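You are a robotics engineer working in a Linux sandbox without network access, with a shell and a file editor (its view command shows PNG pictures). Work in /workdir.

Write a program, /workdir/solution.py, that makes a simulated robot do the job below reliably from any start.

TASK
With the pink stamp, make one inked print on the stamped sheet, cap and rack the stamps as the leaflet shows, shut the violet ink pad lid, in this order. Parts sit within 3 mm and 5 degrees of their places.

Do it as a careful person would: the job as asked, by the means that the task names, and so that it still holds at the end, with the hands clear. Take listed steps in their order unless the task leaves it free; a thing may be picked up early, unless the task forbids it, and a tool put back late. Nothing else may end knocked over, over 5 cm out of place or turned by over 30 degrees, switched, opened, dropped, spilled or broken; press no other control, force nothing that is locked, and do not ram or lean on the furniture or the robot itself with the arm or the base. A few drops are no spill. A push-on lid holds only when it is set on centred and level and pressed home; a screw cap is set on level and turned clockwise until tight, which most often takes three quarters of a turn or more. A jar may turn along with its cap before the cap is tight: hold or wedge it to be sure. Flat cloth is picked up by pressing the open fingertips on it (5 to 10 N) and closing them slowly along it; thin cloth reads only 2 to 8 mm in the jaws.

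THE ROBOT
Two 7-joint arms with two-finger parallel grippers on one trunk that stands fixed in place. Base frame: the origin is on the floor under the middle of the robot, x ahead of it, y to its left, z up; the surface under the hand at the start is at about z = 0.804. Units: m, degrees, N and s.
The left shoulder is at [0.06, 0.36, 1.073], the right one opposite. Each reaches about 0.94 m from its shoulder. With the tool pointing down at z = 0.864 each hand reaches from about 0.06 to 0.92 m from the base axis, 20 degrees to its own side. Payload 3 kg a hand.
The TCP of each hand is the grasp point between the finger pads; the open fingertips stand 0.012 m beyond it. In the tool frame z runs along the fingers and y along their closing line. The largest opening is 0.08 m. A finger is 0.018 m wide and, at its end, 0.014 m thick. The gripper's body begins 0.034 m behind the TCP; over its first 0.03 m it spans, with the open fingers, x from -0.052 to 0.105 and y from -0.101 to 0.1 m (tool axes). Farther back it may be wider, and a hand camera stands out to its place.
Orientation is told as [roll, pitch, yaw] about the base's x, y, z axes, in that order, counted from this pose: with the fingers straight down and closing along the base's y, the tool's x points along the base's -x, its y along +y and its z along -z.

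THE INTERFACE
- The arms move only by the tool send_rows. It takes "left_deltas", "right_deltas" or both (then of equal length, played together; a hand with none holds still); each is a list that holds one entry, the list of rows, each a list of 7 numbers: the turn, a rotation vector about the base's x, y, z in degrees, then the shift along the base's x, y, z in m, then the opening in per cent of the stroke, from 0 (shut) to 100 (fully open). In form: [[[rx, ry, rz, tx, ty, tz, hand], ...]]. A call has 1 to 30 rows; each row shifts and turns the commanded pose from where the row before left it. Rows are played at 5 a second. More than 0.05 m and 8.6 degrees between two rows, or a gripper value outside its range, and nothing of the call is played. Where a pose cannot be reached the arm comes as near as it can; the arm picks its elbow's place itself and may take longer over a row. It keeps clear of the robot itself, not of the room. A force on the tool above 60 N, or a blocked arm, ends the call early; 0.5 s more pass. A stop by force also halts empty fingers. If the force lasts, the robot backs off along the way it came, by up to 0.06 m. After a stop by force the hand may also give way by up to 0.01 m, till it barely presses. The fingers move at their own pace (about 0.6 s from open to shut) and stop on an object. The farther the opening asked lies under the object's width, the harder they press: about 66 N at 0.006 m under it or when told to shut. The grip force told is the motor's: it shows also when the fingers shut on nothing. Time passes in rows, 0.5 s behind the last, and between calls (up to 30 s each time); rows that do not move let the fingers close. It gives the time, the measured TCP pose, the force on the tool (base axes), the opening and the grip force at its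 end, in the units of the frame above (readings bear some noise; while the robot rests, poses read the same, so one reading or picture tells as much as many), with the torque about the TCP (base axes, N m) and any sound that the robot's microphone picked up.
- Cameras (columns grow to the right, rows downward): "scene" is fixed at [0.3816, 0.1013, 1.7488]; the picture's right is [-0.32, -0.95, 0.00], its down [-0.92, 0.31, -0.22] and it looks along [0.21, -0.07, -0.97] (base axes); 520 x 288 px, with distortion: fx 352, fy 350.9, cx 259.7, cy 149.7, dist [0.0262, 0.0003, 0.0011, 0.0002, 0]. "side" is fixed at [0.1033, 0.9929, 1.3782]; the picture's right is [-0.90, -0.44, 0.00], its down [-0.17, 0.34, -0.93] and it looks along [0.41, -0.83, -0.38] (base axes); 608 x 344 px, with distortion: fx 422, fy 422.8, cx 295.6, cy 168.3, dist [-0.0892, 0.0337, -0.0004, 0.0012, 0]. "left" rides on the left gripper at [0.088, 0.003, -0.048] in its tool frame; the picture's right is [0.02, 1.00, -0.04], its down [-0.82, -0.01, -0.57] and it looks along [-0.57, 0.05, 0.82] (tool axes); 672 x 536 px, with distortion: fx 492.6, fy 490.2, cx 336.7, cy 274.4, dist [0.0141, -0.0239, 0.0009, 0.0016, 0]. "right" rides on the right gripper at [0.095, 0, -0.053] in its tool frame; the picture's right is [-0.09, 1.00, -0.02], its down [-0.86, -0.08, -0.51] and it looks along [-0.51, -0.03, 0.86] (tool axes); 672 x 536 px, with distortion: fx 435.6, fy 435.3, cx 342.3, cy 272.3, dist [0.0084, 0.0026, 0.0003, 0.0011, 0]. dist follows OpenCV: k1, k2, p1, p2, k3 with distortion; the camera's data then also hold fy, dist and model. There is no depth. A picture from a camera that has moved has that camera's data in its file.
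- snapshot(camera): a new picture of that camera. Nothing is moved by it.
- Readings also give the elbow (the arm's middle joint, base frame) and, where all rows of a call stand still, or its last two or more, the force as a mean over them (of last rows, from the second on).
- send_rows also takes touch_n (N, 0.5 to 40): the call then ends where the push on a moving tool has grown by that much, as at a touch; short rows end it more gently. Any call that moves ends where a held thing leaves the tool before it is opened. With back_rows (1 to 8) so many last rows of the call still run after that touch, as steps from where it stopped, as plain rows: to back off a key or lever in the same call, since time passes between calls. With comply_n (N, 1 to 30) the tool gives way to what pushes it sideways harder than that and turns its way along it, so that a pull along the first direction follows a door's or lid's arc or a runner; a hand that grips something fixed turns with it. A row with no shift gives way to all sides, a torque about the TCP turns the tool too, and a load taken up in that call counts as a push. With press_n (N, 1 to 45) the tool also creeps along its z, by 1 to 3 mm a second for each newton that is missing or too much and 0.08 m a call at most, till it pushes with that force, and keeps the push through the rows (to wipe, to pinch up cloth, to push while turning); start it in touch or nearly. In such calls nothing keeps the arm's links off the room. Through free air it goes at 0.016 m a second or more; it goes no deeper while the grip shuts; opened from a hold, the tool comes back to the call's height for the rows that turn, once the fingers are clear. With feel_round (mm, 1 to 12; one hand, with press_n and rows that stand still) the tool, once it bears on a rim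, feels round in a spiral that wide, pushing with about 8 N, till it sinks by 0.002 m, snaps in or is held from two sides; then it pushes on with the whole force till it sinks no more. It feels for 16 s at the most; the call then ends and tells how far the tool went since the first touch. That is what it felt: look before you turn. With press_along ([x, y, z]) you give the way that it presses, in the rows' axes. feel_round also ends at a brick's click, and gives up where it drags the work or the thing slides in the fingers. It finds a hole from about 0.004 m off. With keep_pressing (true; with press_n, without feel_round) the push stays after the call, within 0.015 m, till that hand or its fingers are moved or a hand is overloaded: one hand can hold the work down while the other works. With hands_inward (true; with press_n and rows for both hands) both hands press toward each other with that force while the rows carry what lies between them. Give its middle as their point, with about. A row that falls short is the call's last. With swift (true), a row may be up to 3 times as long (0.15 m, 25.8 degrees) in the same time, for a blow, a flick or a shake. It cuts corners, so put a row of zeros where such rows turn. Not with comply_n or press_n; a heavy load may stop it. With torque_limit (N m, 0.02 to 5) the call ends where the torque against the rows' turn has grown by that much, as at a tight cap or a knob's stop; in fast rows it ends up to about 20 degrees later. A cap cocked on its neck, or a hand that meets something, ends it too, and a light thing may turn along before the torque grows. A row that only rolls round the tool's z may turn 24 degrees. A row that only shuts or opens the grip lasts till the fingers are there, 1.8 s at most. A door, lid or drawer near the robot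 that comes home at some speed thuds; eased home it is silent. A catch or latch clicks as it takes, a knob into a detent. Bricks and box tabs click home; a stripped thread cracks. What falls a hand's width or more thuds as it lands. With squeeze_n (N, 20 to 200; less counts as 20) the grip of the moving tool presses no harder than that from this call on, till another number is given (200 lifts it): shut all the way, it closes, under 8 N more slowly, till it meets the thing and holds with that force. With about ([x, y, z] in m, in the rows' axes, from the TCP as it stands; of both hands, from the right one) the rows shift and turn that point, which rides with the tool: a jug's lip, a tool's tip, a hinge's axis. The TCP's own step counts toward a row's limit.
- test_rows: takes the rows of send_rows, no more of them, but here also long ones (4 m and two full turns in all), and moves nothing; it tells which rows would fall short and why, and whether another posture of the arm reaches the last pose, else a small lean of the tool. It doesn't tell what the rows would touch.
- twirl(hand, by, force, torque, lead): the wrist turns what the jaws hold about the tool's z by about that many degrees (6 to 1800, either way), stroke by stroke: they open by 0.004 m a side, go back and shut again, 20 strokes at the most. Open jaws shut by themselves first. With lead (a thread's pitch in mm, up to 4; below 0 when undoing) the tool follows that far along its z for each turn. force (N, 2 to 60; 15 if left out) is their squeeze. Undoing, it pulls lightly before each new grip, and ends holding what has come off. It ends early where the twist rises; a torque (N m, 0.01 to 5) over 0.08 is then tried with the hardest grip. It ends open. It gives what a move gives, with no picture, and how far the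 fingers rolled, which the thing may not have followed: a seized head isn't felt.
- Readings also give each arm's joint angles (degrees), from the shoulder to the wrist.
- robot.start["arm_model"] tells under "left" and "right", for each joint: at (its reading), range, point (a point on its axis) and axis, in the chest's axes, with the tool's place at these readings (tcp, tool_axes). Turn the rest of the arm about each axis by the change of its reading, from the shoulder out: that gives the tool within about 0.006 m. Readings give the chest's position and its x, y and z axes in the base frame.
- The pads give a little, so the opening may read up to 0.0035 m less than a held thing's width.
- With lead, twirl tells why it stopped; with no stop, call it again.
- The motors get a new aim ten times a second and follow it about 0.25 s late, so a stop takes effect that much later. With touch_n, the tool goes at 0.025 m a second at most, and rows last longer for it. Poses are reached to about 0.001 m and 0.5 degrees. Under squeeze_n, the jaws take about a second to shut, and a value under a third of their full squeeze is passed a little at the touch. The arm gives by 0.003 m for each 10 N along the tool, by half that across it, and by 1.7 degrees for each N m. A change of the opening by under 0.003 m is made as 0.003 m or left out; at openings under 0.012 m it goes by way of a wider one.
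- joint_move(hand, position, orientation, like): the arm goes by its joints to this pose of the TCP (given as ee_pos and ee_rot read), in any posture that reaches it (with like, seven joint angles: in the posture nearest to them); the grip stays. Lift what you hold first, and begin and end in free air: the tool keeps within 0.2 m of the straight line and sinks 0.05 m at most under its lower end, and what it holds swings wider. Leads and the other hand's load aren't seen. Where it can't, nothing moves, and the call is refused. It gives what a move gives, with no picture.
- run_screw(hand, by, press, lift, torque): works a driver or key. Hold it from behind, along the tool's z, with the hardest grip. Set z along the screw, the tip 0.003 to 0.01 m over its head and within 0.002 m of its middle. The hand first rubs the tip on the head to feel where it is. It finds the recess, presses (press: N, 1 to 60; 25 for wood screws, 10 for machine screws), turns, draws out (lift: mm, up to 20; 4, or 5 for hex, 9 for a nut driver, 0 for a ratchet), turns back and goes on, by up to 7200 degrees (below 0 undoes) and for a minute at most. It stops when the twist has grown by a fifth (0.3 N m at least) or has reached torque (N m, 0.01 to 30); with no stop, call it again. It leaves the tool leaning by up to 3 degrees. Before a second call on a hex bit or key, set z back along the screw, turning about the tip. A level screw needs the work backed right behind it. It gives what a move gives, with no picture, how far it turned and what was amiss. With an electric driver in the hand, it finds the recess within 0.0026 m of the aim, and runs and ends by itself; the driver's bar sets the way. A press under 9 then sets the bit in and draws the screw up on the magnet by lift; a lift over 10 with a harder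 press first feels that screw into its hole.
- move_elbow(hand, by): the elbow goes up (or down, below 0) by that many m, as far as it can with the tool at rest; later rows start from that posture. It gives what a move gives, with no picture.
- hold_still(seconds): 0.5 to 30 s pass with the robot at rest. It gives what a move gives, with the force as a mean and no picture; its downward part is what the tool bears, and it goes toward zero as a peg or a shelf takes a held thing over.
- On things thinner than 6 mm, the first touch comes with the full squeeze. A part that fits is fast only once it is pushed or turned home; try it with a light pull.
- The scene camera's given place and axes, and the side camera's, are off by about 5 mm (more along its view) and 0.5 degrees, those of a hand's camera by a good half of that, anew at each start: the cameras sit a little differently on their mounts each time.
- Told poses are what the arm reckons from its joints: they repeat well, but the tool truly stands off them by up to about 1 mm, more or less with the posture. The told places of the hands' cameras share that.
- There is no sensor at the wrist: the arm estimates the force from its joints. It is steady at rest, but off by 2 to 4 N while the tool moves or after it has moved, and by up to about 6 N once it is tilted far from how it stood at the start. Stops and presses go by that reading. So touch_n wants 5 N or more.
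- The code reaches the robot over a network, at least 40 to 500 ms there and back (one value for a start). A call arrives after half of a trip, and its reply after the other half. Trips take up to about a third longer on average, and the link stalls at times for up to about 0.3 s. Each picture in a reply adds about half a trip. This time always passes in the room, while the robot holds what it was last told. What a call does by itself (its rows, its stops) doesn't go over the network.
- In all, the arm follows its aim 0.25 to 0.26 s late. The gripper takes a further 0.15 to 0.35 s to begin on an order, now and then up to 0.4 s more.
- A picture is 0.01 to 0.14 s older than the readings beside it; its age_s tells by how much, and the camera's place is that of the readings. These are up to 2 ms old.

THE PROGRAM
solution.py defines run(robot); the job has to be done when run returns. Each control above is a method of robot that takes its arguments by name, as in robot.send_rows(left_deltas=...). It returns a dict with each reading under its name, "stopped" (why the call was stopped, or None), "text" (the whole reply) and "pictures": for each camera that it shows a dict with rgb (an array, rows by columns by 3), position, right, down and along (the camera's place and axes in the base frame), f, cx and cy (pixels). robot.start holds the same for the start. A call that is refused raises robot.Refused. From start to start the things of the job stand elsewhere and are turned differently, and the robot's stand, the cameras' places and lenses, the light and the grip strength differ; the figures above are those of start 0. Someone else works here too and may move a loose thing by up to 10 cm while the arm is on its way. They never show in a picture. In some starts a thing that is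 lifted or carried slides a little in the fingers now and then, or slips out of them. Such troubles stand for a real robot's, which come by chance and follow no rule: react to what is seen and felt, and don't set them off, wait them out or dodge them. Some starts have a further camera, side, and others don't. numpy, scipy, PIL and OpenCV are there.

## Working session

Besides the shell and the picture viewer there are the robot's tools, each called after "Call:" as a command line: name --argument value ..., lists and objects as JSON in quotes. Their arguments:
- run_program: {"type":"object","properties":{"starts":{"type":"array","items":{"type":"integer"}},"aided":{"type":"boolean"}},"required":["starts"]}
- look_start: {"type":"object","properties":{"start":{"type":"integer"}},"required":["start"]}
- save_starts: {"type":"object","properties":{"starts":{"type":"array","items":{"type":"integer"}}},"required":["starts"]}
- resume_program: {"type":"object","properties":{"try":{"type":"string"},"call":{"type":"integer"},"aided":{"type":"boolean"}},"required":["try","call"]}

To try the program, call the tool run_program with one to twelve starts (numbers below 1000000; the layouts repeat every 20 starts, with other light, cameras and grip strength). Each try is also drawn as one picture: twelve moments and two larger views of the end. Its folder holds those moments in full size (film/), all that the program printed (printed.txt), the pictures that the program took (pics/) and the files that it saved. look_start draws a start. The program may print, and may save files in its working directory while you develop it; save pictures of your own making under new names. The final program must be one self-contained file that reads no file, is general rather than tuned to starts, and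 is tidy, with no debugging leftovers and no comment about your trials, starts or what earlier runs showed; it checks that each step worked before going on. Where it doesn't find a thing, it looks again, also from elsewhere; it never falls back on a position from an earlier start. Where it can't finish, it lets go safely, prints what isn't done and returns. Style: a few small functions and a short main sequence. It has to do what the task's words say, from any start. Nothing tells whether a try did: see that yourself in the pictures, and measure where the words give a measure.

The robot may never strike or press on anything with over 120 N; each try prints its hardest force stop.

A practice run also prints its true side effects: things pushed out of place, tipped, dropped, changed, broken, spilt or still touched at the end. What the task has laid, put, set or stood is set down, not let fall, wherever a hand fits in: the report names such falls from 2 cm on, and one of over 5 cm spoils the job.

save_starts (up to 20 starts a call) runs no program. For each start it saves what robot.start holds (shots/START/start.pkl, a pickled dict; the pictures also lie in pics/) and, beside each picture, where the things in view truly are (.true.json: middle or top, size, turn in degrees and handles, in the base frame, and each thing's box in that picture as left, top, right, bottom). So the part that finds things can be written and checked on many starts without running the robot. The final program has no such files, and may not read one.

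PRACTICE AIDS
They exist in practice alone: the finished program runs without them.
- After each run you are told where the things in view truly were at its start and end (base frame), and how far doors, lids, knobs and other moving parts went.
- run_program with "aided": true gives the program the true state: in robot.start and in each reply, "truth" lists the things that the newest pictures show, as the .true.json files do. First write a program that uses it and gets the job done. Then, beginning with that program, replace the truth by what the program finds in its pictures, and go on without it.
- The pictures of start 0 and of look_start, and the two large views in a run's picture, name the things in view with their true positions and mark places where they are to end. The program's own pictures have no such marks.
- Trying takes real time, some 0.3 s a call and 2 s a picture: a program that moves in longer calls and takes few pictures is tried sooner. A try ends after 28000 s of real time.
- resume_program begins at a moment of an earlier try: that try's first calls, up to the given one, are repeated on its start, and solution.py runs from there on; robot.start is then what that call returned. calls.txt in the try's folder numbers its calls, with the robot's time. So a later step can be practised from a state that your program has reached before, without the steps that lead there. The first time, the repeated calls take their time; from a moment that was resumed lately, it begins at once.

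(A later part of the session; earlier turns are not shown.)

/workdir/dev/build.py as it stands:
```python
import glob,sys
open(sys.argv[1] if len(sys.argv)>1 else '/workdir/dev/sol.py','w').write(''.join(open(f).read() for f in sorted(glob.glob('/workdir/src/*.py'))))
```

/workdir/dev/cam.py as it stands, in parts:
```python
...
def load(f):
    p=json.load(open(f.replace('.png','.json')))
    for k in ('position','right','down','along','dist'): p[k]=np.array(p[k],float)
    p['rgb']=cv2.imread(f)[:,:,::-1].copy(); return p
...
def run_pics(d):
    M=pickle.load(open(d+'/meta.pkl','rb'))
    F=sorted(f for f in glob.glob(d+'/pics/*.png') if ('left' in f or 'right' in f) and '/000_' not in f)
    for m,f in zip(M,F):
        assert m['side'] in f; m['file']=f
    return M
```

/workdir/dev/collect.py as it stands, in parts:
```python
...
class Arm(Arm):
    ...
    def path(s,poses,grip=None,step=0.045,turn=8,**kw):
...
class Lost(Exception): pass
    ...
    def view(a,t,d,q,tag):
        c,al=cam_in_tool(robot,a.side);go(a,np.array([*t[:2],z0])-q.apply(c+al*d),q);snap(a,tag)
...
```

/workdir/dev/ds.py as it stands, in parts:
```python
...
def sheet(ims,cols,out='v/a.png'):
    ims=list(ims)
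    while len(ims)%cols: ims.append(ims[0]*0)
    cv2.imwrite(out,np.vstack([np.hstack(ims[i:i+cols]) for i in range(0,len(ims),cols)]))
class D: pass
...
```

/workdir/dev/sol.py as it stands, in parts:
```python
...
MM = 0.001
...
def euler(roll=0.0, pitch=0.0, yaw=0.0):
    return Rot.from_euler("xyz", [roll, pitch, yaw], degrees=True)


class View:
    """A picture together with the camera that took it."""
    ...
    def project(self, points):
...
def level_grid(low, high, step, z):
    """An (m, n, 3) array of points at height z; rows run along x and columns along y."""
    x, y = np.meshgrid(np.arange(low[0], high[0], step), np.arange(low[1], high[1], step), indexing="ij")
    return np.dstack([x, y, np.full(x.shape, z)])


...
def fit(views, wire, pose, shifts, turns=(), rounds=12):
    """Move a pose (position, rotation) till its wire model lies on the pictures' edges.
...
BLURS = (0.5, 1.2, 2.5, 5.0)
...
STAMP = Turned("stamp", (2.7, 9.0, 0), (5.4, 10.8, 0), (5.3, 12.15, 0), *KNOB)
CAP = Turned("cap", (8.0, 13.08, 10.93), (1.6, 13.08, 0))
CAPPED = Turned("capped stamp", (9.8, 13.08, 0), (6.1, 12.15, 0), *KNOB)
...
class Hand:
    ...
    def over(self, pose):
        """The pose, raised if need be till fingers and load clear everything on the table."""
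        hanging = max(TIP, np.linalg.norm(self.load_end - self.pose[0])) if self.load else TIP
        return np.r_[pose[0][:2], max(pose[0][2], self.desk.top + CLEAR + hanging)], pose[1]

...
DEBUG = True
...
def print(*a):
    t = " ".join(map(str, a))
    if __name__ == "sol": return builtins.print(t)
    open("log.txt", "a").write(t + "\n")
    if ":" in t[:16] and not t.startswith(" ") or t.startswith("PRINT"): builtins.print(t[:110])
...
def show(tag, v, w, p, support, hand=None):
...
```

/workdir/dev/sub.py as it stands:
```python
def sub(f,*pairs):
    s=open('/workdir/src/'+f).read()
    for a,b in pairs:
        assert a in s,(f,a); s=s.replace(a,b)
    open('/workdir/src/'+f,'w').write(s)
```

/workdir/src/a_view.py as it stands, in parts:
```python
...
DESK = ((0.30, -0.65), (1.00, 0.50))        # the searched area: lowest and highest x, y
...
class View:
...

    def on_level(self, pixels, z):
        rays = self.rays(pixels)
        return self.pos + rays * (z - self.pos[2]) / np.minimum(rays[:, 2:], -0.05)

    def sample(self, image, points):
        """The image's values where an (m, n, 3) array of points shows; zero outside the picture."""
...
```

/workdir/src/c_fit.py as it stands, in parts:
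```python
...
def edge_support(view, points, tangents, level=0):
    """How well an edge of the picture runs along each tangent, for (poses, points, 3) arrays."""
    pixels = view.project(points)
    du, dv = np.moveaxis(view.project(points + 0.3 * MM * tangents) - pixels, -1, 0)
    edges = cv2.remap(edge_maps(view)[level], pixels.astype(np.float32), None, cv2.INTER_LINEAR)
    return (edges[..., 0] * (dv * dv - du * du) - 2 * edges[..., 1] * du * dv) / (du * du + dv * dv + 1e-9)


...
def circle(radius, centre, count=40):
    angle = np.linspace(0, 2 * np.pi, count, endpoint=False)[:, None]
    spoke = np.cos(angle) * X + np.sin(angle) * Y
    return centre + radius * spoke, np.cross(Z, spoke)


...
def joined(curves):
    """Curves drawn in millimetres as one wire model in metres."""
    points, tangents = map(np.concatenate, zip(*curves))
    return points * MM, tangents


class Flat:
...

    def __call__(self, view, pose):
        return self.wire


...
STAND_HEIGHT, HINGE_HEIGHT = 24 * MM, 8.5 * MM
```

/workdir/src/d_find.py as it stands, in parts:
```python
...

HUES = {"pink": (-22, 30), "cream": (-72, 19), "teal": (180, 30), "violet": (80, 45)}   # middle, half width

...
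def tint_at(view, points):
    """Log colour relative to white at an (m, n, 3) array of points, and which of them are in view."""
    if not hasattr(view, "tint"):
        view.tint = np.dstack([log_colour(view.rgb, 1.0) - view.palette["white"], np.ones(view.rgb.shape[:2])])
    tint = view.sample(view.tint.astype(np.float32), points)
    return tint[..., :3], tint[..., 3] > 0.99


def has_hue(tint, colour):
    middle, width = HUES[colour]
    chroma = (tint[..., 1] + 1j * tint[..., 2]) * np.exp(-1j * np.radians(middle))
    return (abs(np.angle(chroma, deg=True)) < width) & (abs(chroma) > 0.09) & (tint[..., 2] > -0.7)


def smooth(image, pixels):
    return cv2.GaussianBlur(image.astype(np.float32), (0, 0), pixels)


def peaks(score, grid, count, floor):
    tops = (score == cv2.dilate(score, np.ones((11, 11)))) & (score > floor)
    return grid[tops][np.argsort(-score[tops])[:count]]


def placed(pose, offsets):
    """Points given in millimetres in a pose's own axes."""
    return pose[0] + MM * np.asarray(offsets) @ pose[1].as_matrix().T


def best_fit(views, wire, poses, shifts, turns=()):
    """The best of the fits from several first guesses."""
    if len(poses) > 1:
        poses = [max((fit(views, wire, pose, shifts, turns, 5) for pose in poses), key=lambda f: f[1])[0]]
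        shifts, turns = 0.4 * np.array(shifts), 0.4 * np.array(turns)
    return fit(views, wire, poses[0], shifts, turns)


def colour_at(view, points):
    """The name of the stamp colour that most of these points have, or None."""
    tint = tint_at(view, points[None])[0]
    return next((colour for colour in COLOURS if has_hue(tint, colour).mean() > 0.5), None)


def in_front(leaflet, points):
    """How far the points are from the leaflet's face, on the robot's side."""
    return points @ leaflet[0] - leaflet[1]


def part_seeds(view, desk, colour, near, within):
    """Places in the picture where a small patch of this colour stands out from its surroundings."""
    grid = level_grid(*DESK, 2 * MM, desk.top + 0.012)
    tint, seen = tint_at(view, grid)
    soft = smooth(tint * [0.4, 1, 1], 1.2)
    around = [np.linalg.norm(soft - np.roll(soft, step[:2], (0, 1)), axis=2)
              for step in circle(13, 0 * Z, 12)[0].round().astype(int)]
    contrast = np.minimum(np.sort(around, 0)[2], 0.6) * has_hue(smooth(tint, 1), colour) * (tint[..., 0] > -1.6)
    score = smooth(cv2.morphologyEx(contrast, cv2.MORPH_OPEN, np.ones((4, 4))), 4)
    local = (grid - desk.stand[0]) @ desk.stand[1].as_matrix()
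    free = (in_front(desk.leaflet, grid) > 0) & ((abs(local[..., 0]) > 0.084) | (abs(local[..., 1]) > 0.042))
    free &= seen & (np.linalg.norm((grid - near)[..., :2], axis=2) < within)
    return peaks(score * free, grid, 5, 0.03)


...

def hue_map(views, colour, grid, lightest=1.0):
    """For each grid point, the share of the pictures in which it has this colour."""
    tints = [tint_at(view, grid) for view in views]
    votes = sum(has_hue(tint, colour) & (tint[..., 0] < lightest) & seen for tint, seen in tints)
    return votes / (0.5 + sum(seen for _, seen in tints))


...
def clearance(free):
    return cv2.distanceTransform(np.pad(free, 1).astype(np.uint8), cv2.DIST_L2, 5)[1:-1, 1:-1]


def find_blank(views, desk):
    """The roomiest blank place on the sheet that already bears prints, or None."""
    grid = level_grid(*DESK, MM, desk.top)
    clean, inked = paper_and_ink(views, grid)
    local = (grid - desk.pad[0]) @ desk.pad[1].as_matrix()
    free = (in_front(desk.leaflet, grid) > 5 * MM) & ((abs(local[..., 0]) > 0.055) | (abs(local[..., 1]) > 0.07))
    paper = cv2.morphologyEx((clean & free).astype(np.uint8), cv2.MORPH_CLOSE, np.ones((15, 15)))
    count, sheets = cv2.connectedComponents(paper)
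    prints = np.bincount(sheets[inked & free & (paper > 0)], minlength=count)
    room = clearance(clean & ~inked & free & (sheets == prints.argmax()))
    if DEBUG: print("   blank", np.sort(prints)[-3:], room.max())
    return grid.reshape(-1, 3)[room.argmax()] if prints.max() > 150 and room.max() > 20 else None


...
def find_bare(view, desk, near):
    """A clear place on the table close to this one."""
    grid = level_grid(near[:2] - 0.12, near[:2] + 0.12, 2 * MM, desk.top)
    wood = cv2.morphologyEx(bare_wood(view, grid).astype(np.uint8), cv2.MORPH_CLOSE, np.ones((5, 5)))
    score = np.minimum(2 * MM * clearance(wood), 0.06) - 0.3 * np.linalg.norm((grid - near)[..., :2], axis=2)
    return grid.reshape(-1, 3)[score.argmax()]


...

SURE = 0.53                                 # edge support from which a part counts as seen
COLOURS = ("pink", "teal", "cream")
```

```bash
cd /workdir
grep -v "seed pink False" runs/010_start0/log.txt | sed -n 75,200p | cut -c1-120; python - <<'E'
import json,glob,numpy as np
for s in range(20):
    seen={}
    for f in glob.glob(f'/workdir/shots/{s}/**/*.true.json',recursive=True):
        d=json.load(open(f))
        for t in (d if isinstance(d,list) else d.get('things',d)):
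            seen[t['name']]=t
    print(s,' | '.join(f"{n.replace('stamp ','')[:12]} {t['centre'][0]:.2f},{t['centre'][1]:.2f}" for n,t in seen.items() if t['centre'][0]<0.56))
E
cat dev/ds.py dev/cam.py
```

```text
   seed pink True [0.556 0.13  0.817] [0.559 0.14  0.816] 0.33
   seed pink True [0.614 0.072 0.817] [0.609 0.071 0.816] 0.45
      look 26 left t 201.2
   seed pink True [0.558 0.134 0.817] [0.556 0.13  0.815] 0.26
   seed pink True [0.616 0.072 0.817] [0.61  0.071 0.817] 0.59
      look 27 right t 209.2
   seed pink True [0.558 0.132 0.817] [0.564 0.134 0.816] 0.22
   seed pink True [0.616 0.072 0.817] [0.609 0.071 0.816] 0.62
pick right pink stamp [0.6091 0.0707 0.8163] [  0. -14.   4.]
      look 28 right t 216.6
      near 28 [0.6089 0.0706 0.8163] s 0.70 
make_print: the right hand lost what it held
      look 29 right t 230.1
   seed pink True [0.558 0.132 0.817] [0.561 0.139 0.816] 0.27
   seed pink True [0.618 0.074 0.817] [0.614 0.073 0.816] 0.3
   seed pink True [0.71  0.18  0.817] [0.703 0.167 0.815] 0.36
      look 30 left t 238.5
   seed pink True [0.56  0.134 0.817] [0.559 0.133 0.816] 0.24
   seed pink True [0.618 0.074 0.817] [0.615 0.073 0.815] 0.38
   seed pink True [0.71  0.18  0.817] [0.706 0.166 0.816] 0.34
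      look 31 right t 246.3
      look 32 left t 251.9
   seed pink True [0.558 0.138 0.817] [0.558 0.136 0.816] 0.21
   seed pink True [0.62  0.074 0.817] [0.614 0.072 0.816] 0.45
   seed pink True [0.746 0.11  0.817] [0.738 0.128 0.816] 0.4
      look 33 right t 259.6
   seed pink True [0.556 0.13  0.817] [0.564 0.137 0.816] 0.3
   seed pink True [0.618 0.074 0.817] [0.615 0.073 0.815] 0.38
      look 34 left t 267.0
   seed pink True [0.556 0.134 0.817] [0.556 0.131 0.815] 0.24
   seed pink True [0.618 0.074 0.817] [0.614 0.073 0.815] 0.57
      look 35 right t 275.1
   seed pink True [0.558 0.132 0.817] [0.566 0.137 0.816] 0.22
   seed pink True [0.618 0.074 0.817] [0.613 0.073 0.816] 0.45
   seed pink True [0.718 0.178 0.817] [0.71  0.167 0.814] 0.32
make_print: cannot find the pink stamp where it was
      look 36 right t 284.6
   seed pink True [0.558 0.132 0.817] [0.56  0.138 0.816] 0.24
   seed pink True [0.618 0.074 0.817] [0.613 0.073 0.816] 0.27
   seed pink True [0.71  0.18  0.817] [0.703 0.167 0.815] 0.36
      look 37 left t 293.0
   seed pink True [0.558 0.134 0.817] [0.558 0.133 0.816] 0.24
   seed pink True [0.618 0.074 0.817] [0.615 0.073 0.815] 0.39
   seed pink True [0.71  0.18  0.817] [0.707 0.166 0.815] 0.34
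      look 38 right t 301.0
      look 39 left t 306.6
   seed pink True [0.558 0.138 0.817] [0.558 0.137 0.816] 0.13
   seed pink True [0.62  0.074 0.817] [0.614 0.072 0.815] 0.46
   seed pink True [0.756 0.148 0.817] [0.747 0.148 0.816] 0.24
      look 40 right t 314.4
   seed pink True [0.556 0.13  0.817] [0.564 0.136 0.816] 0.3
   seed pink True [0.618 0.074 0.817] [0.615 0.073 0.815] 0.38
      look 41 left t 321.8
   seed pink True [0.558 0.134 0.817] [0.564 0.131 0.817] 0.25
   seed pink True [0.618 0.074 0.817] [0.615 0.073 0.815] 0.57
      look 42 right t 329.9
   seed pink True [0.558 0.132 0.817] [0.559 0.128 0.816] 0.22
   seed pink True [0.618 0.074 0.817] [0.614 0.073 0.815] 0.46
   seed pink True [0.718 0.178 0.817] [0.709 0.167 0.815] 0.31
make_print: cannot find the pink stamp where it was
      look 43 right t 339.3
   seed pink True [0.558 0.132 0.817] [0.555 0.138 0.816] 0.25
   seed pink True [0.618 0.074 0.817] [0.611 0.074 0.815] 0.23
   seed pink True [0.71  0.18  0.817] [0.703 0.166 0.816] 0.36
      look 44 left t 347.8
   seed pink True [0.558 0.134 0.817] [0.558 0.134 0.816] 0.24
   seed pink True [0.618 0.074 0.817] [0.615 0.073 0.815] 0.39
   seed pink True [0.71  0.18  0.817] [0.707 0.166 0.815] 0.34
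      look 45 right t 355.7
      look 46 left t 361.4
   seed pink True [0.558 0.138 0.817] [0.558 0.136 0.816] 0.25
   seed pink True [0.62  0.074 0.817] [0.614 0.072 0.815] 0.44
   seed pink True [0.746 0.11  0.817] [0.739 0.129 0.815] 0.4
      look 47 right t 369.1
   seed pink True [0.556 0.13  0.817] [0.559 0.14  0.816] 0.29
   seed pink True [0.618 0.074 0.817] [0.614 0.073 0.815] 0.36
      look 48 left t 376.6
   seed pink True [0.558 0.134 0.817] [0.556 0.13  0.815] 0.25
   seed pink True [0.618 0.074 0.817] [0.615 0.073 0.815] 0.54
      look 49 right t 384.6
   seed pink True [0.558 0.132 0.817] [0.563 0.135 0.817] 0.22
   seed pink True [0.618 0.074 0.817] [0.613 0.073 0.816] 0.44
   seed pink True [0.718 0.178 0.817] [0.709 0.166 0.815] 0.31
make_print: cannot find the pink stamp where it was
      look 50 right t 393.9
   seed pink True [0.558 0.132 0.817] [0.557 0.139 0.816] 0.24
   seed pink True [0.618 0.074 0.817] [0.633 0.084 0.816] 0.31
   seed pink True [0.71  0.18  0.817] [0.703 0.166 0.816] 0.37
      look 51 left t 402.5
   seed pink True [0.56  0.134 0.817] [0.559 0.131 0.816] 0.24
   seed pink True [0.618 0.074 0.817] [0.615 0.073 0.815] 0.39
   seed pink True [0.71  0.18  0.817] [0.707 0.166 0.815] 0.33
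      look 52 right t 410.6
      look 53 left t 416.2
   seed pink True [0.558 0.138 0.817] [0.559 0.137 0.816] 0.25
   seed pink True [0.62  0.074 0.817] [0.614 0.072 0.815] 0.47
   seed pink True [0.746 0.11  0.817] [0.738 0.129 0.816] 0.39
      look 54 right t 424.1
   seed pink True [0.556 0.13  0.817] [0.558 0.141 0.816] 0.33
   seed pink True [0.618 0.074 0.817] [0.615 0.073 0.815] 0.37
      look 55 left t 431.7
   seed pink True [0.556 0.134 0.817] [0.563 0.13  0.816] 0.25
   seed pink True [0.618 0.074 0.817] [0.614 0.073 0.815] 0.55
      look 56 right t 440.1
   seed pink True [0.558 0.13  0.817] [0.555 0.138 0.817] 0.24
   seed pink True [0.618 0.074 0.817] [0.613 0.073 0.815] 0.44
   seed pink True [0.718 0.178 0.817] [0.709 0.166 0.815] 0.34
make_print: cannot find the pink stamp where it was
not done: make_print
not done: cap_stamp pink
not done: rack_stamp pink
not done: cap_stamp teal
not done: rack_stamp teal
not done: cap_stamp cream
not done: rack_stamp cream
not done: shut_lid
0 pink cap 0.56,0.13 | teal cap 0.55,0.04
1 pink cap 0.56,0.18
2 yellow slip 0.52,0.55
3 teal cap 0.55,-0.10
4 pink cap 0.55,0.11 | cream cap 0.56,0.20 | blank white  0.55,0.41 | yellow slip 0.47,0.63
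5 
6 
7 
8 pink cap 0.54,0.11 | teal cap 0.54,0.03 | cream cap 0.55,0.18 | blank white  0.55,0.40 | yellow slip 0.49,0.62
9 
10 yellow slip 0.51,0.51
11 
12 
13 violet ink p 0.56,-0.24
14 pink cap 0.51,0.07 | teal cap 0.52,-0.00 | cream cap 0.52,0.12 | blank white  0.55,0.35 | yellow slip 0.51,0.58
15 stamped shee 0.56,-0.43 | pink cap 0.55,-0.03 | teal cap 0.53,-0.10
16 pink cap 0.53,0.07 | teal cap 0.53,-0.01
17 
18 yellow slip 0.50,0.59
19 
import sys,glob,time;sys.path[:0]=['/workdir/dev']
from cam import *
from sol import *
import sol
CAL=pickle.load(open('/workdir/dev/cal.pkl','rb'))
RUNS=sorted(glob.glob('runs/00[89]*'))
def data(runs=RUNS):
    for d in runs:
        M=run_pics(d)
        for m in M:
            m['d']=d;m['z0']=M[9]['truth']['wooden stamp stand']['foot_top_z'][0];m['top']=CAL[d,m['side']][1]
        yield d,M
def V(m): return View(load(m['file']),CAL[m['d'],m['side']][0])
def tcp(m,side=None):
    s=side or m['side'];return np.array(m['read'][s+'_ee_pos']),euler(*m['read'][s+'_ee_rot'])
def draw(v,items,size=280,rad=None,text='',gamma=.7):
    P=[v.project(p[0]+p[1].apply(w(v,p)[0])) for w,p in items];A=np.concatenate(P)
    c=(A.max(0)+A.min(0))/2;rad=rad or (A.max(0)-A.min(0)).max()*.65;k=size/2/rad
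    im=cv2.warpAffine(v.rgb[:,:,::-1].copy(),np.array([[k,0,size/2-k*c[0]],[0,k,size/2-k*c[1]]]),(size,size),flags=cv2.INTER_CUBIC)
    im=(255*(im/255.)**gamma).astype(np.uint8)
    for q in (A-c)*k+size/2: cv2.circle(im,(int(q[0]*16),int(q[1]*16)),14,(0,0,255),-1,cv2.LINE_AA,4)
    cv2.putText(im,text,(3,13),0,.42,(0,255,255));return im
def sheet(ims,cols,out='v/a.png'):
    ims=list(ims)
    while len(ims)%cols: ims.append(ims[0]*0)
    cv2.imwrite(out,np.vstack([np.hstack(ims[i:i+cols]) for i in range(0,len(ims),cols)]))
class D: pass
_W={}
def V(m):
    k=m['d'],m['side']
    if k not in _W: _W[k]=palette_of([View(load(x['file'])) for x in run_pics(m['d']) if x['tag']=='survey' and x['side']==m['side']])
    return View(load(m['file']),CAL[k][0],_W[k])
def desk_of(d,M):
    k=D();k.top=(CAL[d,'left'][1]+CAL[d,'right'][1])/2;k.leaflet=CAL[d,'leaf'];t=M[9]['truth']['wooden stamp stand'];k.stand=(np.array(t['centre'])+Z*.012,euler(yaw=t['yaw']));return k
import numpy as np, cv2, json
def load(f):
    p=json.load(open(f.replace('.png','.json')))
    for k in ('position','right','down','along','dist'): p[k]=np.array(p[k],float)
    p['rgb']=cv2.imread(f)[:,:,::-1].copy(); return p
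def proj(p,X):
    d=np.asarray(X)-p['position']; z=d@p['along']; x=d@p['right']/z; y=d@p['down']/z
    k1,k2,p1,p2,k3=p['dist']; r=x*x+y*y; s=1+r*(k1+r*(k2+r*k3))
    return np.stack([p['cx']+p['f']*(x*s+2*p1*x*y+p2*(r+2*x*x)),p['cy']+p['fy']*(y*s+p1*(r+2*y*y)+2*p2*x*y)],-1)
def rect(p,o,u,v,ur,vr,res):
    U,V=np.meshgrid(np.arange(*ur,res),np.arange(*vr,res))
    m=proj(p,np.array(o)+U[...,None]*np.array(u)+V[...,None]*np.array(v)).astype(np.float32)
    return cv2.remap(p['rgb'],m[...,0],m[...,1],cv2.INTER_CUBIC)
import glob,pickle
def run_pics(d):
    M=pickle.load(open(d+'/meta.pkl','rb'))
    F=sorted(f for f in glob.glob(d+'/pics/*.png') if ('left' in f or 'right' in f) and '/000_' not in f)
    for m,f in zip(M,F):
        assert m['side'] in f; m['file']=f
    return M
```

View /workdir/runs/010_start1/film.png

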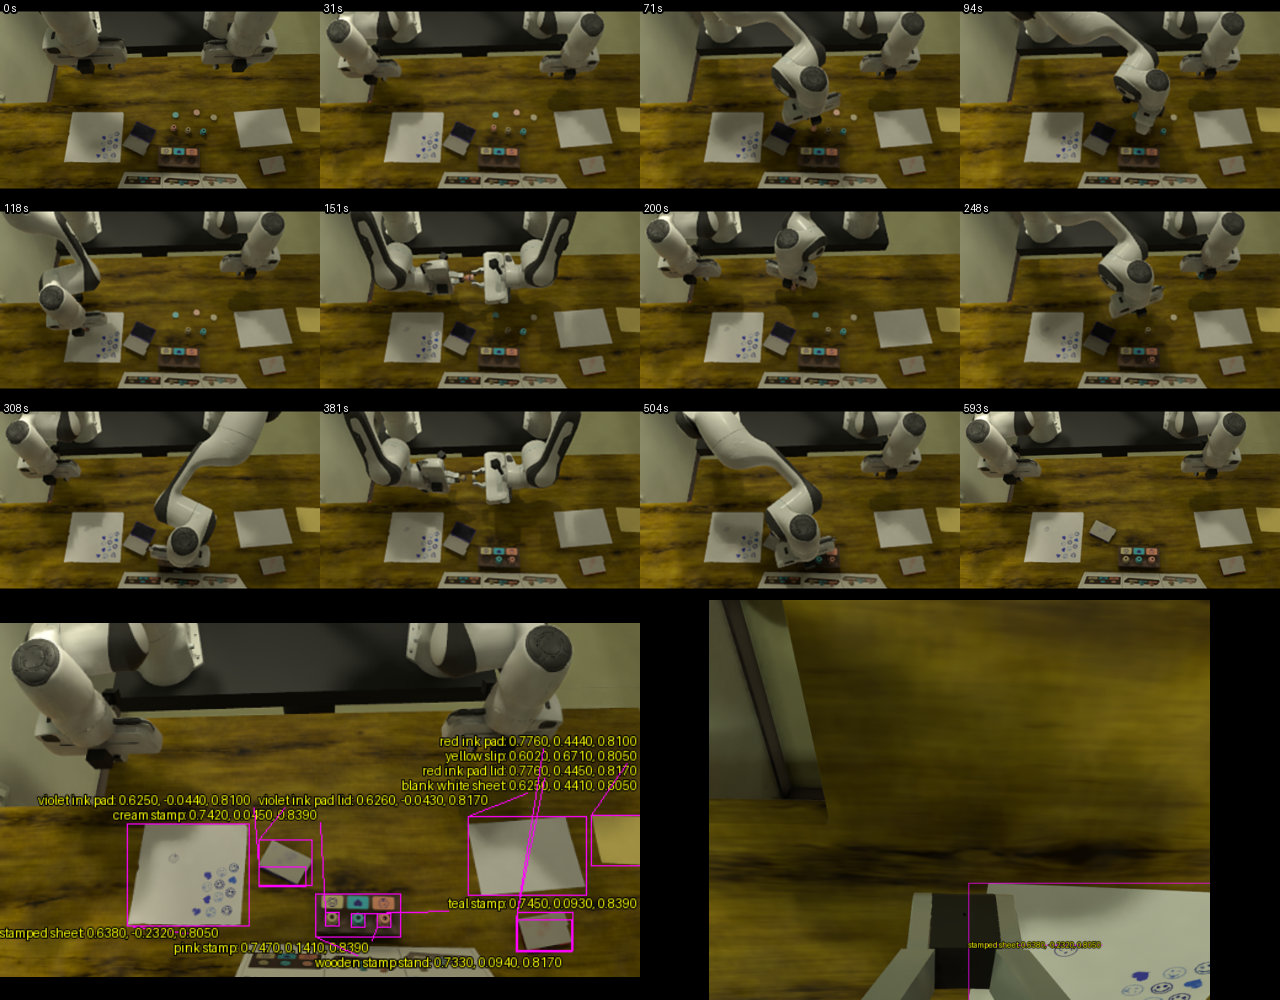

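```bash
cd /workdir && cat > dev/rr.py <<'E'
import sys,glob,time;sys.path[:0]=['/workdir/dev']
from ds import *
def RV(m): return View(load(m['file']),m['mount'],m['palette'])
def RD(m):
    k=D()
    for a in ('top','leaflet','stand','pad','labels'): setattr(k,a,m[a])
    return k
def crop(v,p,rad,size=380,gamma=.7,text=''):
    c=v.project(np.array(p,float));k=size/2/rad
    im=cv2.warpAffine(v.rgb[:,:,::-1].copy(),np.array([[-k,0,size/2+k*c[0]],[0,-k,size/2+k*c[1]]]),(size,size),flags=cv2.INTER_CUBIC)
    im=(255*(im/255.)**gamma).astype(np.uint8);cv2.putText(im,text,(3,13),0,.42,(0,255,255));return im
if __name__=='__main__':
    ims=[]
    for a in sys.argv[2:]:
        if not a.isdigit(): M=run_pics(glob.glob('/workdir/runs/'+a)[0]);continue
        im=cv2.imread(M[int(a)]['file'])[::-1,::-1];im=(255*(im/255.)**.7).astype(np.uint8)
        im=cv2.resize(im,None,fx=float(sys.argv[1]),fy=float(sys.argv[1]),interpolation=cv2.INTER_AREA);cv2.putText(im,a,(3,13),0,.5,(0,255,255));ims.append(im)
    h=max(i.shape[0] for i in ims);w=max(i.shape[1] for i in ims)
    sheet([np.pad(i,((0,h-i.shape[0]),(0,w-i.shape[1]),(0,0))) for i in ims],min(len(ims),max(1,1500//w)))
E
python - <<'E'
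import sys;sys.path[:0]=['/workdir/dev']
from rr import *
M=run_pics('runs/010_start1');ims=[crop(RV(M[19]),[0.605,-0.268,0.8048],70)]
M=run_pics('runs/010_start0');ims+=[crop(RV(M[i]),[0.613,0.073,0.815],r) for i,r in((35,70),(29,40),(34,40))]
sheet(ims,4)
E
```

```text
(no output)
```

View /workdir/v/a.png

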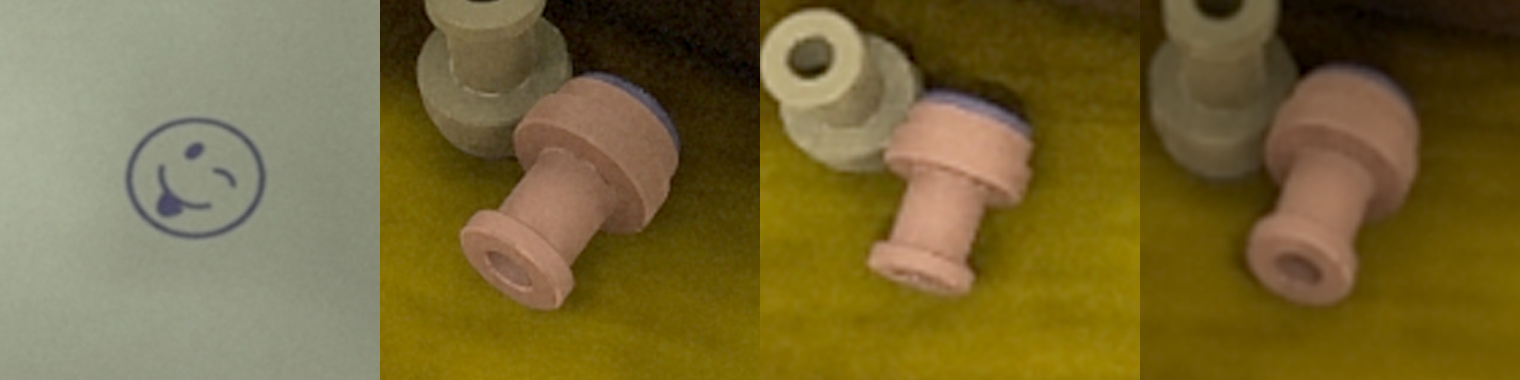

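```bash
cd /workdir && python - <<'E'
import sys;sys.path[:0]=['/workdir/dev']
from rr import *
st=pickle.load(open('shots/0/start.pkl','rb'))
for s in ('left','right'): print(st['arm_model'][s]['range'])
M=run_pics('runs/010_start1')
for ids,shape,h,t in (([16,17,18,23,25],STAMP,-18.9,0),([28],CAPPED,-20.2,0),([22,24,26],CAP,-9,0),([31,32,33],CAPPED,-20.1,0),([37,41,43],STAMP,-18.9,0),([45,46,47,48],CAPPED,-20.2,0),([52,56,58,60],STAMP,-18.9,6),([55,57,59],CAP,-9,0),([84,85,86],CAPPED,-20.2,6)):
    for i in ids:
        m=M[i];v=RV(m);p,r=tcp(m);ax=r.as_matrix().T
        pose=(p+(r*euler(0,t)).apply([0,0,h*MM]),r*euler(0,t))
        a,sa=fit([v],shape,pose,2*MM*ax[1:])
        out=''
        for k in range(2):
            b,sb=fit([v],shape,a,2*MM*ax,[ax[0],2.5*ax[1]])
            out+=' | %s %s %.2f'%((r.inv().apply(b[0]-p)*1e3).round(1),np.degrees(r.inv().apply(b[1].apply(Z))[:2]).round(1),sb)
        print(i,m['side'][0],shape.name[:6],(r.inv().apply(a[0]-p)*1e3).round(1),'%.2f'%sa,out)
E
```

```text
[[-164.0, 164.0], [-99.0, 99.0], [-164.0, 164.0], [6.0, 174.0], [-164.0, 164.0], [-33.0, 179.0], [-209.0, 119.0]]
[[-164.0, 164.0], [-99.0, 99.0], [-164.0, 164.0], [6.0, 174.0], [-164.0, 164.0], [-33.0, 179.0], [-209.0, 119.0]]
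16 r stamp [ -0.   -0.8 -18.3] 0.57  | [  0.4  -0.8 -18.7] [0.7 0.3] 0.58 | [  0.4  -0.8 -18.7] [0.6 0.2] 0.58
17 r stamp [ -0.   -0.8 -18.2] 0.58  | [  0.5  -0.7 -18.5] [ 0.1 -0.1] 0.59 | [  0.5  -0.7 -18.6] [ 0.1 -0.1] 0.59
18 r stamp [ -0.   -0.7 -18.4] 0.60  | [  0.5  -0.6 -18.9] [0.4 0.1] 0.61 | [  0.5  -0.6 -18.8] [0.4 0.1] 0.61
23 r stamp [ -0.   -0.7 -18.4] 0.47  | [  1.3  -0.5 -19.3] [ 0.5 -0.6] 0.52 | [  1.3  -0.5 -19.4] [ 0.5 -0.6] 0.52
25 r stamp [ -0.   -0.8 -18.4] 0.48  | [  1.3  -0.7 -19.3] [ 0.3 -0.5] 0.54 | [  1.3  -0.7 -19.3] [ 0.3 -0.5] 0.54
28 r capped [  0.   -0.3 -19.8] 0.63  | [  0.   -0.3 -19.9] [ 0.3 -0.1] 0.64 | [ -0.   -0.3 -19.9] [ 0.3 -0.1] 0.64
22 l cap [-0.   0.7 -8.6] 0.66  | [ 1.1  0.6 -9.5] [-0.6  0.2] 0.75 | [ 1.1  0.6 -9.5] [-0.6  0.2] 0.75
24 l cap [-0.   0.5 -8.8] 0.70  | [ 1.   0.5 -9.7] [-0.2 -0. ] 0.80 | [ 1.   0.5 -9.7] [-0.2 -0. ] 0.80
26 l cap [-0.   0.4 -8.8] 0.73  | [ 1.1  0.4 -9.8] [0.1 0.2] 0.80 | [ 1.1  0.4 -9.8] [0.  0.2] 0.80
31 l capped [  0.    0.2 -19.6] 0.64  | [ -0.6   0.2 -19.1] [-0.2  0.7] 0.69 | [ -0.6   0.2 -19.1] [-0.2  0.7] 0.69
32 l capped [ -0.    0.  -19.7] 0.51  | [  2.4  -0.  -21.9] [3.7 1.2] 0.64 | [  2.4  -0.  -21.9] [3.7 1.1] 0.64
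33 l capped [ -0.   -0.1 -19.6] 0.53  | [ -0.   -0.1 -19.5] [-0.2  0.6] 0.58 | [ -0.1  -0.1 -19.5] [-0.2  0.6] 0.58
37 l stamp [ -0.   -0.  -18.6] 0.55  | [ -0.   -0.1 -18.7] [0.3 0.7] 0.57 | [ -0.   -0.1 -18.7] [0.2 0.6] 0.57
41 l stamp [ -0.    0.1 -18.2] 0.53  | [  0.7   0.1 -18.8] [0.4 0.2] 0.54 | [  0.8   0.1 -18.9] [0.4 0.2] 0.54
43 l stamp [  0.    0.4 -18.3] 0.53  | [  0.7   0.4 -18.9] [0.4 0.2] 0.55 | [  0.7   0.4 -18.9] [0.4 0.2] 0.55
45 l capped [ -0.    0.2 -19.2] 0.52  | [  2.3   0.2 -21.3] [ 2.4 -0.2] 0.62 | [  2.3   0.2 -21.3] [ 2.4 -0.2] 0.63
46 l capped [  0.    0.2 -19.4] 0.58  | [  0.5   0.2 -19.9] [0.4 0.1] 0.58 | [  0.4   0.2 -19.8] [0.3 0.1] 0.58
47 l capped [  0.    0.1 -19.6] 0.58  | [  0.3   0.1 -19.8] [0.1 0.2] 0.59 | [  0.3   0.1 -19.8] [0.1 0.2] 0.59
48 l capped [  0.    0.4 -19.4] 0.55  | [  0.7   0.4 -19.9] [0.2 0.2] 0.57 | [  0.7   0.4 -19.9] [0.2 0.2] 0.57
52 r stamp [ -2.   -0.5 -18.1] 0.54  | [ -1.4  -0.5 -18.5] [ 6.  -0.6] 0.57 | [ -1.4  -0.5 -18.5] [ 6.  -0.6] 0.57
56 r stamp [ -2.   -0.4 -17.8] 0.43  | [  0.3  -0.3 -19.2] [ 6.7 -1. ] 0.60 | [  0.3  -0.3 -19.3] [ 6.7 -1. ] 0.60
58 r stamp [ -2.   -0.7 -17.7] 0.46  | [  0.4  -0.6 -19.3] [ 8.1 -0.8] 0.58 | [  0.3  -0.6 -19.3] [ 8.1 -0.8] 0.58
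60 r stamp [ -2.   -0.3 -17.6] 0.42  | [  0.8  -0.2 -19.4] [ 8.2 -0.7] 0.59 | [  0.8  -0.2 -19.4] [ 8.2 -0.7] 0.59
55 l cap [ 0.   0.  -7.7] 0.62  | [ 1.3 -0.1 -8.6] [-1.4  0.7] 0.75 | [ 1.3 -0.1 -8.6] [-1.4  0.8] 0.75
57 l cap [-0.   0.6 -7.5] 0.61  | [ 1.1  0.4 -8.2] [-1.3 -0.3] 0.79 | [ 1.1  0.4 -8.2] [-1.3 -0.3] 0.79
59 l cap [ 0.   0.6 -7.4] 0.60  | [ 2.   0.4 -9. ] [-0.6 -0. ] 0.79 | [ 2.   0.4 -9. ] [-0.6 -0.1] 0.79
84 r capped [ -2.1  -0.9 -19.2] 0.52  | [ -0.   -0.7 -20.7] [ 7.8 -0.2] 0.60 | [ -0.   -0.7 -20.7] [ 7.8 -0.2] 0.60
85 r capped [ -2.1  -0.6 -19.2] 0.56  | [ -1.6  -0.5 -19.5] [ 5.6 -0.3] 0.59 | [ -1.5  -0.5 -19.6] [ 5.6 -0.3] 0.59
86 r capped [ -2.1  -0.5 -19.1] 0.55  | [ -1.2  -0.4 -19.6] [ 5.6 -0.3] 0.59 | [ -1.2  -0.4 -19.7] [ 5.6 -0.3] 0.59
```

```bash
cd /workdir && cat > dev/t_edge.py <<'E'
import sys;sys.path[:0]=['/workdir/dev']
from rr import *
old=sol.edge_maps
def make(gamma,sig):
    def edge_maps(view):
        if not hasattr(view, "edges"):
            raw=(view.rgb.astype(np.float32)+8)**gamma
            rgb=cv2.GaussianBlur(raw,(0,0),0.8);mean=cv2.GaussianBlur(raw,(0,0),sig)*gamma
            mix=np.float32([[1/3,1/3,1/3],[1,-1,0],[0,-1,1]]).T
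            dx, dy = (cv2.Scharr(rgb, -1, 1, 0) / 32/mean)@mix, (cv2.Scharr(rgb, -1, 0, 1) / 32/mean)@mix
            doubled = np.dstack([(dx * dx - dy * dy).sum(2), (2 * dx * dy).sum(2)])
            strength = np.sqrt(np.linalg.norm(doubled, axis=2)) + 1e-6
            doubled /= (strength * (0.012 + 1.6 * cv2.GaussianBlur(strength, (0, 0), 2.5)))[..., None]
            view.edges = [cv2.GaussianBlur(doubled, (0, 0), blur) for blur in BLURS]
        return view.edges
    return edge_maps
M=run_pics('runs/010_start1')
VAR=[old,make(1,6),make(1.5,6),make(2.2,6)]
for ids,shape,h,t in (([16,18,23],STAMP,-18.9,0),([28],CAPPED,-20.2,0),([22,24],CAP,-9,0),([31,32,33],CAPPED,-20.1,0),([37,41],STAMP,-18.9,0),([45,46],CAPPED,-20.2,0),([52,56,58],STAMP,-18.9,6),([55,57,59],CAP,-9,0),([84,85],CAPPED,-20.2,6)):
    for i in ids:
        m=M[i];p,r=tcp(m);ax=r.as_matrix().T
        pose=(p+(r*euler(0,t)).apply([0,0,h*MM]),r*euler(0,t))
        out=''
        for f in VAR:
            sol.edge_maps=f;v=RV(m)
            b,sb=fit([v],shape,pose,2*MM*ax,[ax[0],2.5*ax[1]])
            q=r.inv().apply(b[0]-p)*1e3
            out+=' | %4.1f %5.1f t%4.1f %.2f'%(q[0],q[2],np.degrees(r.inv().apply(b[1].apply(Z))[0]),sb)
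        print(i,m['side'][0],shape.name[:4],out)
E
python dev/t_edge.py
```

```text
16 r stam  |  0.4 -18.7 t 0.7 0.58 |  0.7 -18.9 t 0.4 0.60 |  0.8 -18.9 t 0.4 0.60 |  1.0 -19.0 t 0.3 0.60
18 r stam  |  0.5 -18.9 t 0.4 0.61 |  0.4 -18.8 t 0.5 0.61 |  0.5 -18.9 t 0.5 0.61 |  0.4 -18.9 t 0.6 0.61
23 r stam  |  1.2 -19.3 t 0.5 0.52 |  1.1 -19.2 t 0.3 0.52 |  1.1 -19.2 t 0.2 0.52 |  1.1 -19.2 t 0.2 0.51
28 r capp  | -0.0 -19.9 t 0.3 0.64 |  0.7 -20.3 t 0.2 0.66 |  0.7 -20.4 t 0.2 0.66 |  0.8 -20.4 t 0.1 0.66
22 l cap  |  1.1  -9.5 t-0.6 0.75 |  0.8  -8.9 t-1.9 0.77 |  0.7  -8.9 t-1.9 0.76 |  0.8  -8.9 t-1.9 0.74
24 l cap  |  1.0  -9.7 t-0.2 0.80 |  1.2  -9.7 t-0.5 0.79 |  1.2  -9.7 t-0.5 0.79 |  0.9  -9.3 t-1.3 0.79
31 l capp  | -0.5 -19.1 t-0.2 0.69 | -0.2 -19.4 t-0.2 0.70 | -0.2 -19.3 t-0.2 0.70 | -0.2 -19.3 t-0.3 0.69
32 l capp  |  2.6 -22.1 t 3.9 0.64 |  2.3 -21.7 t 3.2 0.64 |  2.3 -21.8 t 3.3 0.63 |  2.3 -21.7 t 3.2 0.63
33 l capp  |  0.0 -19.5 t-0.2 0.58 |  0.3 -19.8 t-0.2 0.60 |  0.3 -19.7 t-0.3 0.61 |  0.3 -19.7 t-0.3 0.61
37 l stam  | -0.0 -18.7 t 0.2 0.57 |  0.3 -18.9 t 0.1 0.59 |  0.3 -18.9 t 0.1 0.59 |  0.4 -19.0 t 0.0 0.58
41 l stam  |  0.9 -19.0 t 0.4 0.54 |  0.8 -18.9 t 0.3 0.56 |  0.8 -18.9 t 0.3 0.56 |  0.8 -18.9 t 0.3 0.55
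45 l capp  |  3.2 -22.3 t 4.6 0.64 |  2.2 -21.1 t 1.9 0.64 |  2.1 -21.0 t 1.7 0.64 |  2.0 -20.9 t 1.5 0.63
46 l capp  |  0.5 -19.9 t 0.4 0.58 |  0.8 -20.1 t 0.4 0.61 |  0.8 -20.1 t 0.4 0.61 |  0.9 -20.1 t 0.3 0.61
52 r stam  | -1.4 -18.5 t 6.0 0.57 | -1.3 -18.5 t 5.8 0.58 | -1.2 -18.6 t 5.8 0.57 | -1.1 -18.6 t 5.7 0.57
56 r stam  |  0.3 -19.2 t 6.7 0.60 |  0.1 -19.1 t 6.1 0.58 |  0.1 -19.1 t 5.9 0.58 |  0.0 -19.0 t 5.7 0.56
58 r stam  |  0.3 -19.3 t 8.1 0.58 |  0.3 -19.2 t 7.9 0.57 |  0.3 -19.2 t 7.9 0.57 |  0.3 -19.2 t 8.0 0.55
55 l cap  |  1.3  -8.6 t-1.4 0.75 |  1.1  -8.2 t-2.2 0.77 |  1.4  -8.6 t-1.5 0.74 |  1.1  -8.2 t-2.2 0.74
57 l cap  |  1.1  -8.2 t-1.3 0.79 |  1.0  -8.0 t-1.8 0.83 |  1.0  -8.0 t-1.8 0.83 |  1.0  -7.9 t-1.8 0.83
59 l cap  |  2.0  -9.0 t-0.6 0.79 |  1.4  -8.3 t-1.8 0.81 |  0.8  -7.6 t-2.3 0.83 |  0.7  -7.5 t-2.4 0.83
84 r capp  | -0.0 -20.7 t 7.8 0.60 | -0.0 -20.6 t 7.7 0.60 | -0.1 -20.6 t 7.7 0.60 | -0.2 -20.4 t 7.7 0.60
85 r capp  | -1.5 -19.6 t 5.6 0.59 | -1.3 -19.6 t 5.3 0.59 | -1.3 -19.6 t 5.3 0.59 | -1.3 -19.7 t 5.2 0.59
```

```bash
cd /workdir && cp -r src dev/src_v1 && python - <<'E'
import sys;sys.path[:0]=['/workdir/dev']
from sub import sub
sub('a_view.py',('''    def on_level(self, pixels, z):
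        rays = self.rays(pixels)
        return self.pos + rays * (z - self.pos[2]) / np.minimum(rays[:, 2:], -0.05)

''',''))
sub('c_fit.py',('''    def __call__(self, view, pose):
        place, rot = pose
        eye =''','''    def depth(self, rot):
        """How far the part reaches below its middle when it is turned like this."""
        upward = np.clip(rot.apply(Z)[2], -1, 1)
        lowest_ends = np.minimum(upward * self.levels[:-1], upward * self.levels[1:])
        return MM * np.max(self.outer * np.sqrt(1 - upward ** 2) - lowest_ends)

    def __call__(self, view, pose):
        place, rot = pose
        eye ='''))
s=open('src/d_find.py').read()
a=s.index('def part_seeds');b=s.index('def hue_map')
s=s[:a]+'''def covers(pose, low, high, points):
    """Which points lie over a rectangle given by two corners in millimetres in a pose's own axes."""
    local = ((points - pose[0]) @ pose[1].as_matrix())[..., :2] / MM
    return ((local > low) & (local < high)).all(-1)


def ground(desk, points):
    """The points, moved up or down onto what lies there: the stand, the pad or the table."""
    height = np.maximum(STAND_HEIGHT * covers(desk.stand, (-78, -36), (78, 36), points),
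                        HINGE_HEIGHT * covers(desk.pad, (-43, -58), (43, 58), points))
    return points * [1, 1, 0] + np.multiply.outer(desk.top + height, Z)


def part_seeds(view, desk, colour, near, within):
    """Places in the picture where a small patch of this colour stands out from its surroundings."""
    grid = ground(desk, level_grid(*DESK, 2 * MM, desk.top)) + 0.012 * Z
    tint, seen = tint_at(view, grid)
    soft = smooth(tint * [0.4, 1, 1], 1.2)
    around = [np.linalg.norm(soft - np.roll(soft, step[:2], (0, 1)), axis=2)
              for step in circle(13, 0 * Z, 12)[0].round().astype(int)]
    contrast = np.minimum(np.sort(around, 0)[2], 0.6) * has_hue(smooth(tint, 1), colour) * (tint[..., 0] > -1.6)
    score = smooth(cv2.morphologyEx(contrast, cv2.MORPH_OPEN, np.ones((4, 4))), 4)
    free = seen & (in_front(desk.leaflet, grid) > 0) & (np.linalg.norm((grid - near)[..., :2], axis=2) < within)
    return peaks(score * free, grid, 6, 0.03)


def fit_resting(view, desk, shape, seed, fallen):
    """Fit a part that rests near the seed, on its end or fallen over."""
    rots = [euler(0, 90 if shape is CAP else 96, yaw) for yaw in range(0, 360, 30)] if fallen else [euler()]
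    guesses = [(ground(desk, seed) + shape.depth(rot) * Z, rot) for rot in rots]
    return best_fit([view], shape, guesses, np.diag([4, 4, 0.7]) * MM, np.diag([6, 6, 12])[:3 * fallen])


def is_fallen(pose):
    return abs(pose[1].apply(Z)[2]) < 0.7


def find_part(view, desk, shape, colour, near=np.zeros(3), within=2.0, fallen_too=True):
    """The pose of a loose part of this shape and colour, or None."""
    seeds = part_seeds(view, desk, colour, near, within)
    for fallen, seed in [(False, seed) for seed in seeds] + [(True, seed) for seed in seeds[:4 * fallen_too]]:
        pose, support = fit_resting(view, desk, shape, seed, fallen)
        if DEBUG and support > 0.4: print("   seed", colour, shape.name, fallen, seed.round(3), pose[0].round(3), pose[1].apply(Z).round(2), round(support, 2))
        if support < SURE or colour_at(view, placed(pose, circle(5, 0 * Z)[0])) != colour:
            continue
        if DEBUG: show("found", view, shape, pose, support)
        if shape is not CAP or fallen:
            return pose
        if fit_resting(view, desk, STAMP, seed, False)[1] < SURE:
            mouth, along = joined([circle(CAP.inner[0], CAP.levels[-1] * Z)])
            gapes = edge_support(view, pose[0] + mouth[None], along).mean()
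            if DEBUG: print("   gape", gapes.round(2), round(support, 2))
            return pose[0], euler(180 * (gapes > 0.45))
    return None


'''+s[b:]
s=s.replace('''    local = (grid - desk.pad[0]) @ desk.pad[1].as_matrix()
    free = (in_front(desk.leaflet, grid) > 5 * MM) & ((abs(local[..., 0]) > 0.055) | (abs(local[..., 1]) > 0.07))
''','''    free = (in_front(desk.leaflet, grid) > 5 * MM) & ~covers(desk.pad, (-55, -70), (55, 70), grid)
''')
s=s.replace('''

SURE = 0.53                                 # edge support from which a part counts as seen
COLOURS = ("pink", "teal", "cream")
''','').replace('''HUES = {''','''SURE = 0.53                                 # edge support from which a part counts as seen
COLOURS = ("pink", "teal", "cream")
HUES = {''')
s=s.replace('''    grid = level_grid(near[:2] - 0.12, near[:2] + 0.12, 2 * MM, desk.top)''','''    grid = level_grid(near[:2] - 0.16, near[:2] + 0.16, 2 * MM, desk.top)''').replace('clearance(wood), 0.06) - 0.3','clearance(wood), 0.08) - 0.3')
open('src/d_find.py','w').write(s)
E
python dev/build.py; python - <<'E'
import sys;sys.path[:0]=['/workdir/dev']
from rr import *
sol.show=lambda *a:0
M=run_pics('runs/010_start0')
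for i in (13,14,16,17,19,29,30,32,33,34,35):
    t=time.process_time();v=RV(M[i]);p=find_part(v,RD(M[i]),STAMP,'pink');print(i,p and p[0].round(4),round(time.process_time()-t,1))
E
```

```text
   seed pink stamp True [0.688 0.142 0.841] [0.687 0.146 0.84 ] [ 0.54  0.64 -0.55] 0.47
   seed pink stamp True [0.614 0.07  0.817] [0.608 0.069 0.817] [-0.92  0.36 -0.16] 0.55
13 [0.608  0.0689 0.8169] 2.4
   seed pink stamp True [0.688 0.144 0.841] [0.687 0.149 0.841] [ 0.6   0.57 -0.56] 0.46
   seed pink stamp True [0.616 0.07  0.817] [0.609 0.069 0.816] [-0.92  0.37 -0.15] 0.5
14 None 2.9
   seed pink stamp True [0.558 0.138 0.817] [0.559 0.135 0.816] [ 0.53 -0.2  -0.83] 0.54
16 [0.5588 0.1348 0.8164] 1.1
   seed pink stamp True [0.556 0.13  0.817] [0.555 0.132 0.816] [ 0.15  0.66 -0.74] 0.55
17 [0.5551 0.1322 0.8159] 0.9
   seed pink stamp True [0.614 0.07  0.817] [0.608 0.069 0.817] [-0.91  0.36 -0.18] 0.62
19 [0.6083 0.0689 0.8168] 1.5
   seed pink stamp True [0.618 0.074 0.817] [0.612 0.073 0.816] [-0.94  0.33  0.04] 0.45
   seed pink stamp True [0.688 0.142 0.841] [0.686 0.147 0.841] [ 0.51  0.69 -0.51] 0.46
29 None 2.8
   seed pink stamp True [0.688 0.144 0.841] [0.686 0.148 0.841] [ 0.6   0.57 -0.56] 0.46
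   seed pink stamp True [0.618 0.074 0.817] [0.612 0.073 0.817] [-0.94  0.34  0.02] 0.52
   seed pink stamp True [0.702 0.074 0.841] [0.708 0.091 0.84 ] [ 0.94  0.23 -0.24] 0.42
30 None 2.7
   seed pink stamp True [0.688 0.152 0.841] [0.687 0.157 0.84 ] [ 0.68  0.21 -0.7 ] 0.41
   seed pink stamp True [0.618 0.074 0.817] [0.612 0.073 0.817] [-0.94  0.34 -0.01] 0.59
32 [0.6124 0.0731 0.8166] 2.2
   seed pink stamp True [0.556 0.13  0.817] [0.557 0.13  0.817] [ 0.57  0.35 -0.74] 0.56
33 [0.5571 0.13   0.8171] 0.8
   seed pink stamp True [0.618 0.074 0.817] [0.613 0.073 0.816] [-0.94  0.34 -0.03] 0.67
34 [0.6128 0.073  0.8164] 1.4
   seed pink stamp True [0.618 0.074 0.817] [0.612 0.073 0.816] [-0.94  0.34 -0.01] 0.66
35 [0.6122 0.0727 0.8164] 1.5
```

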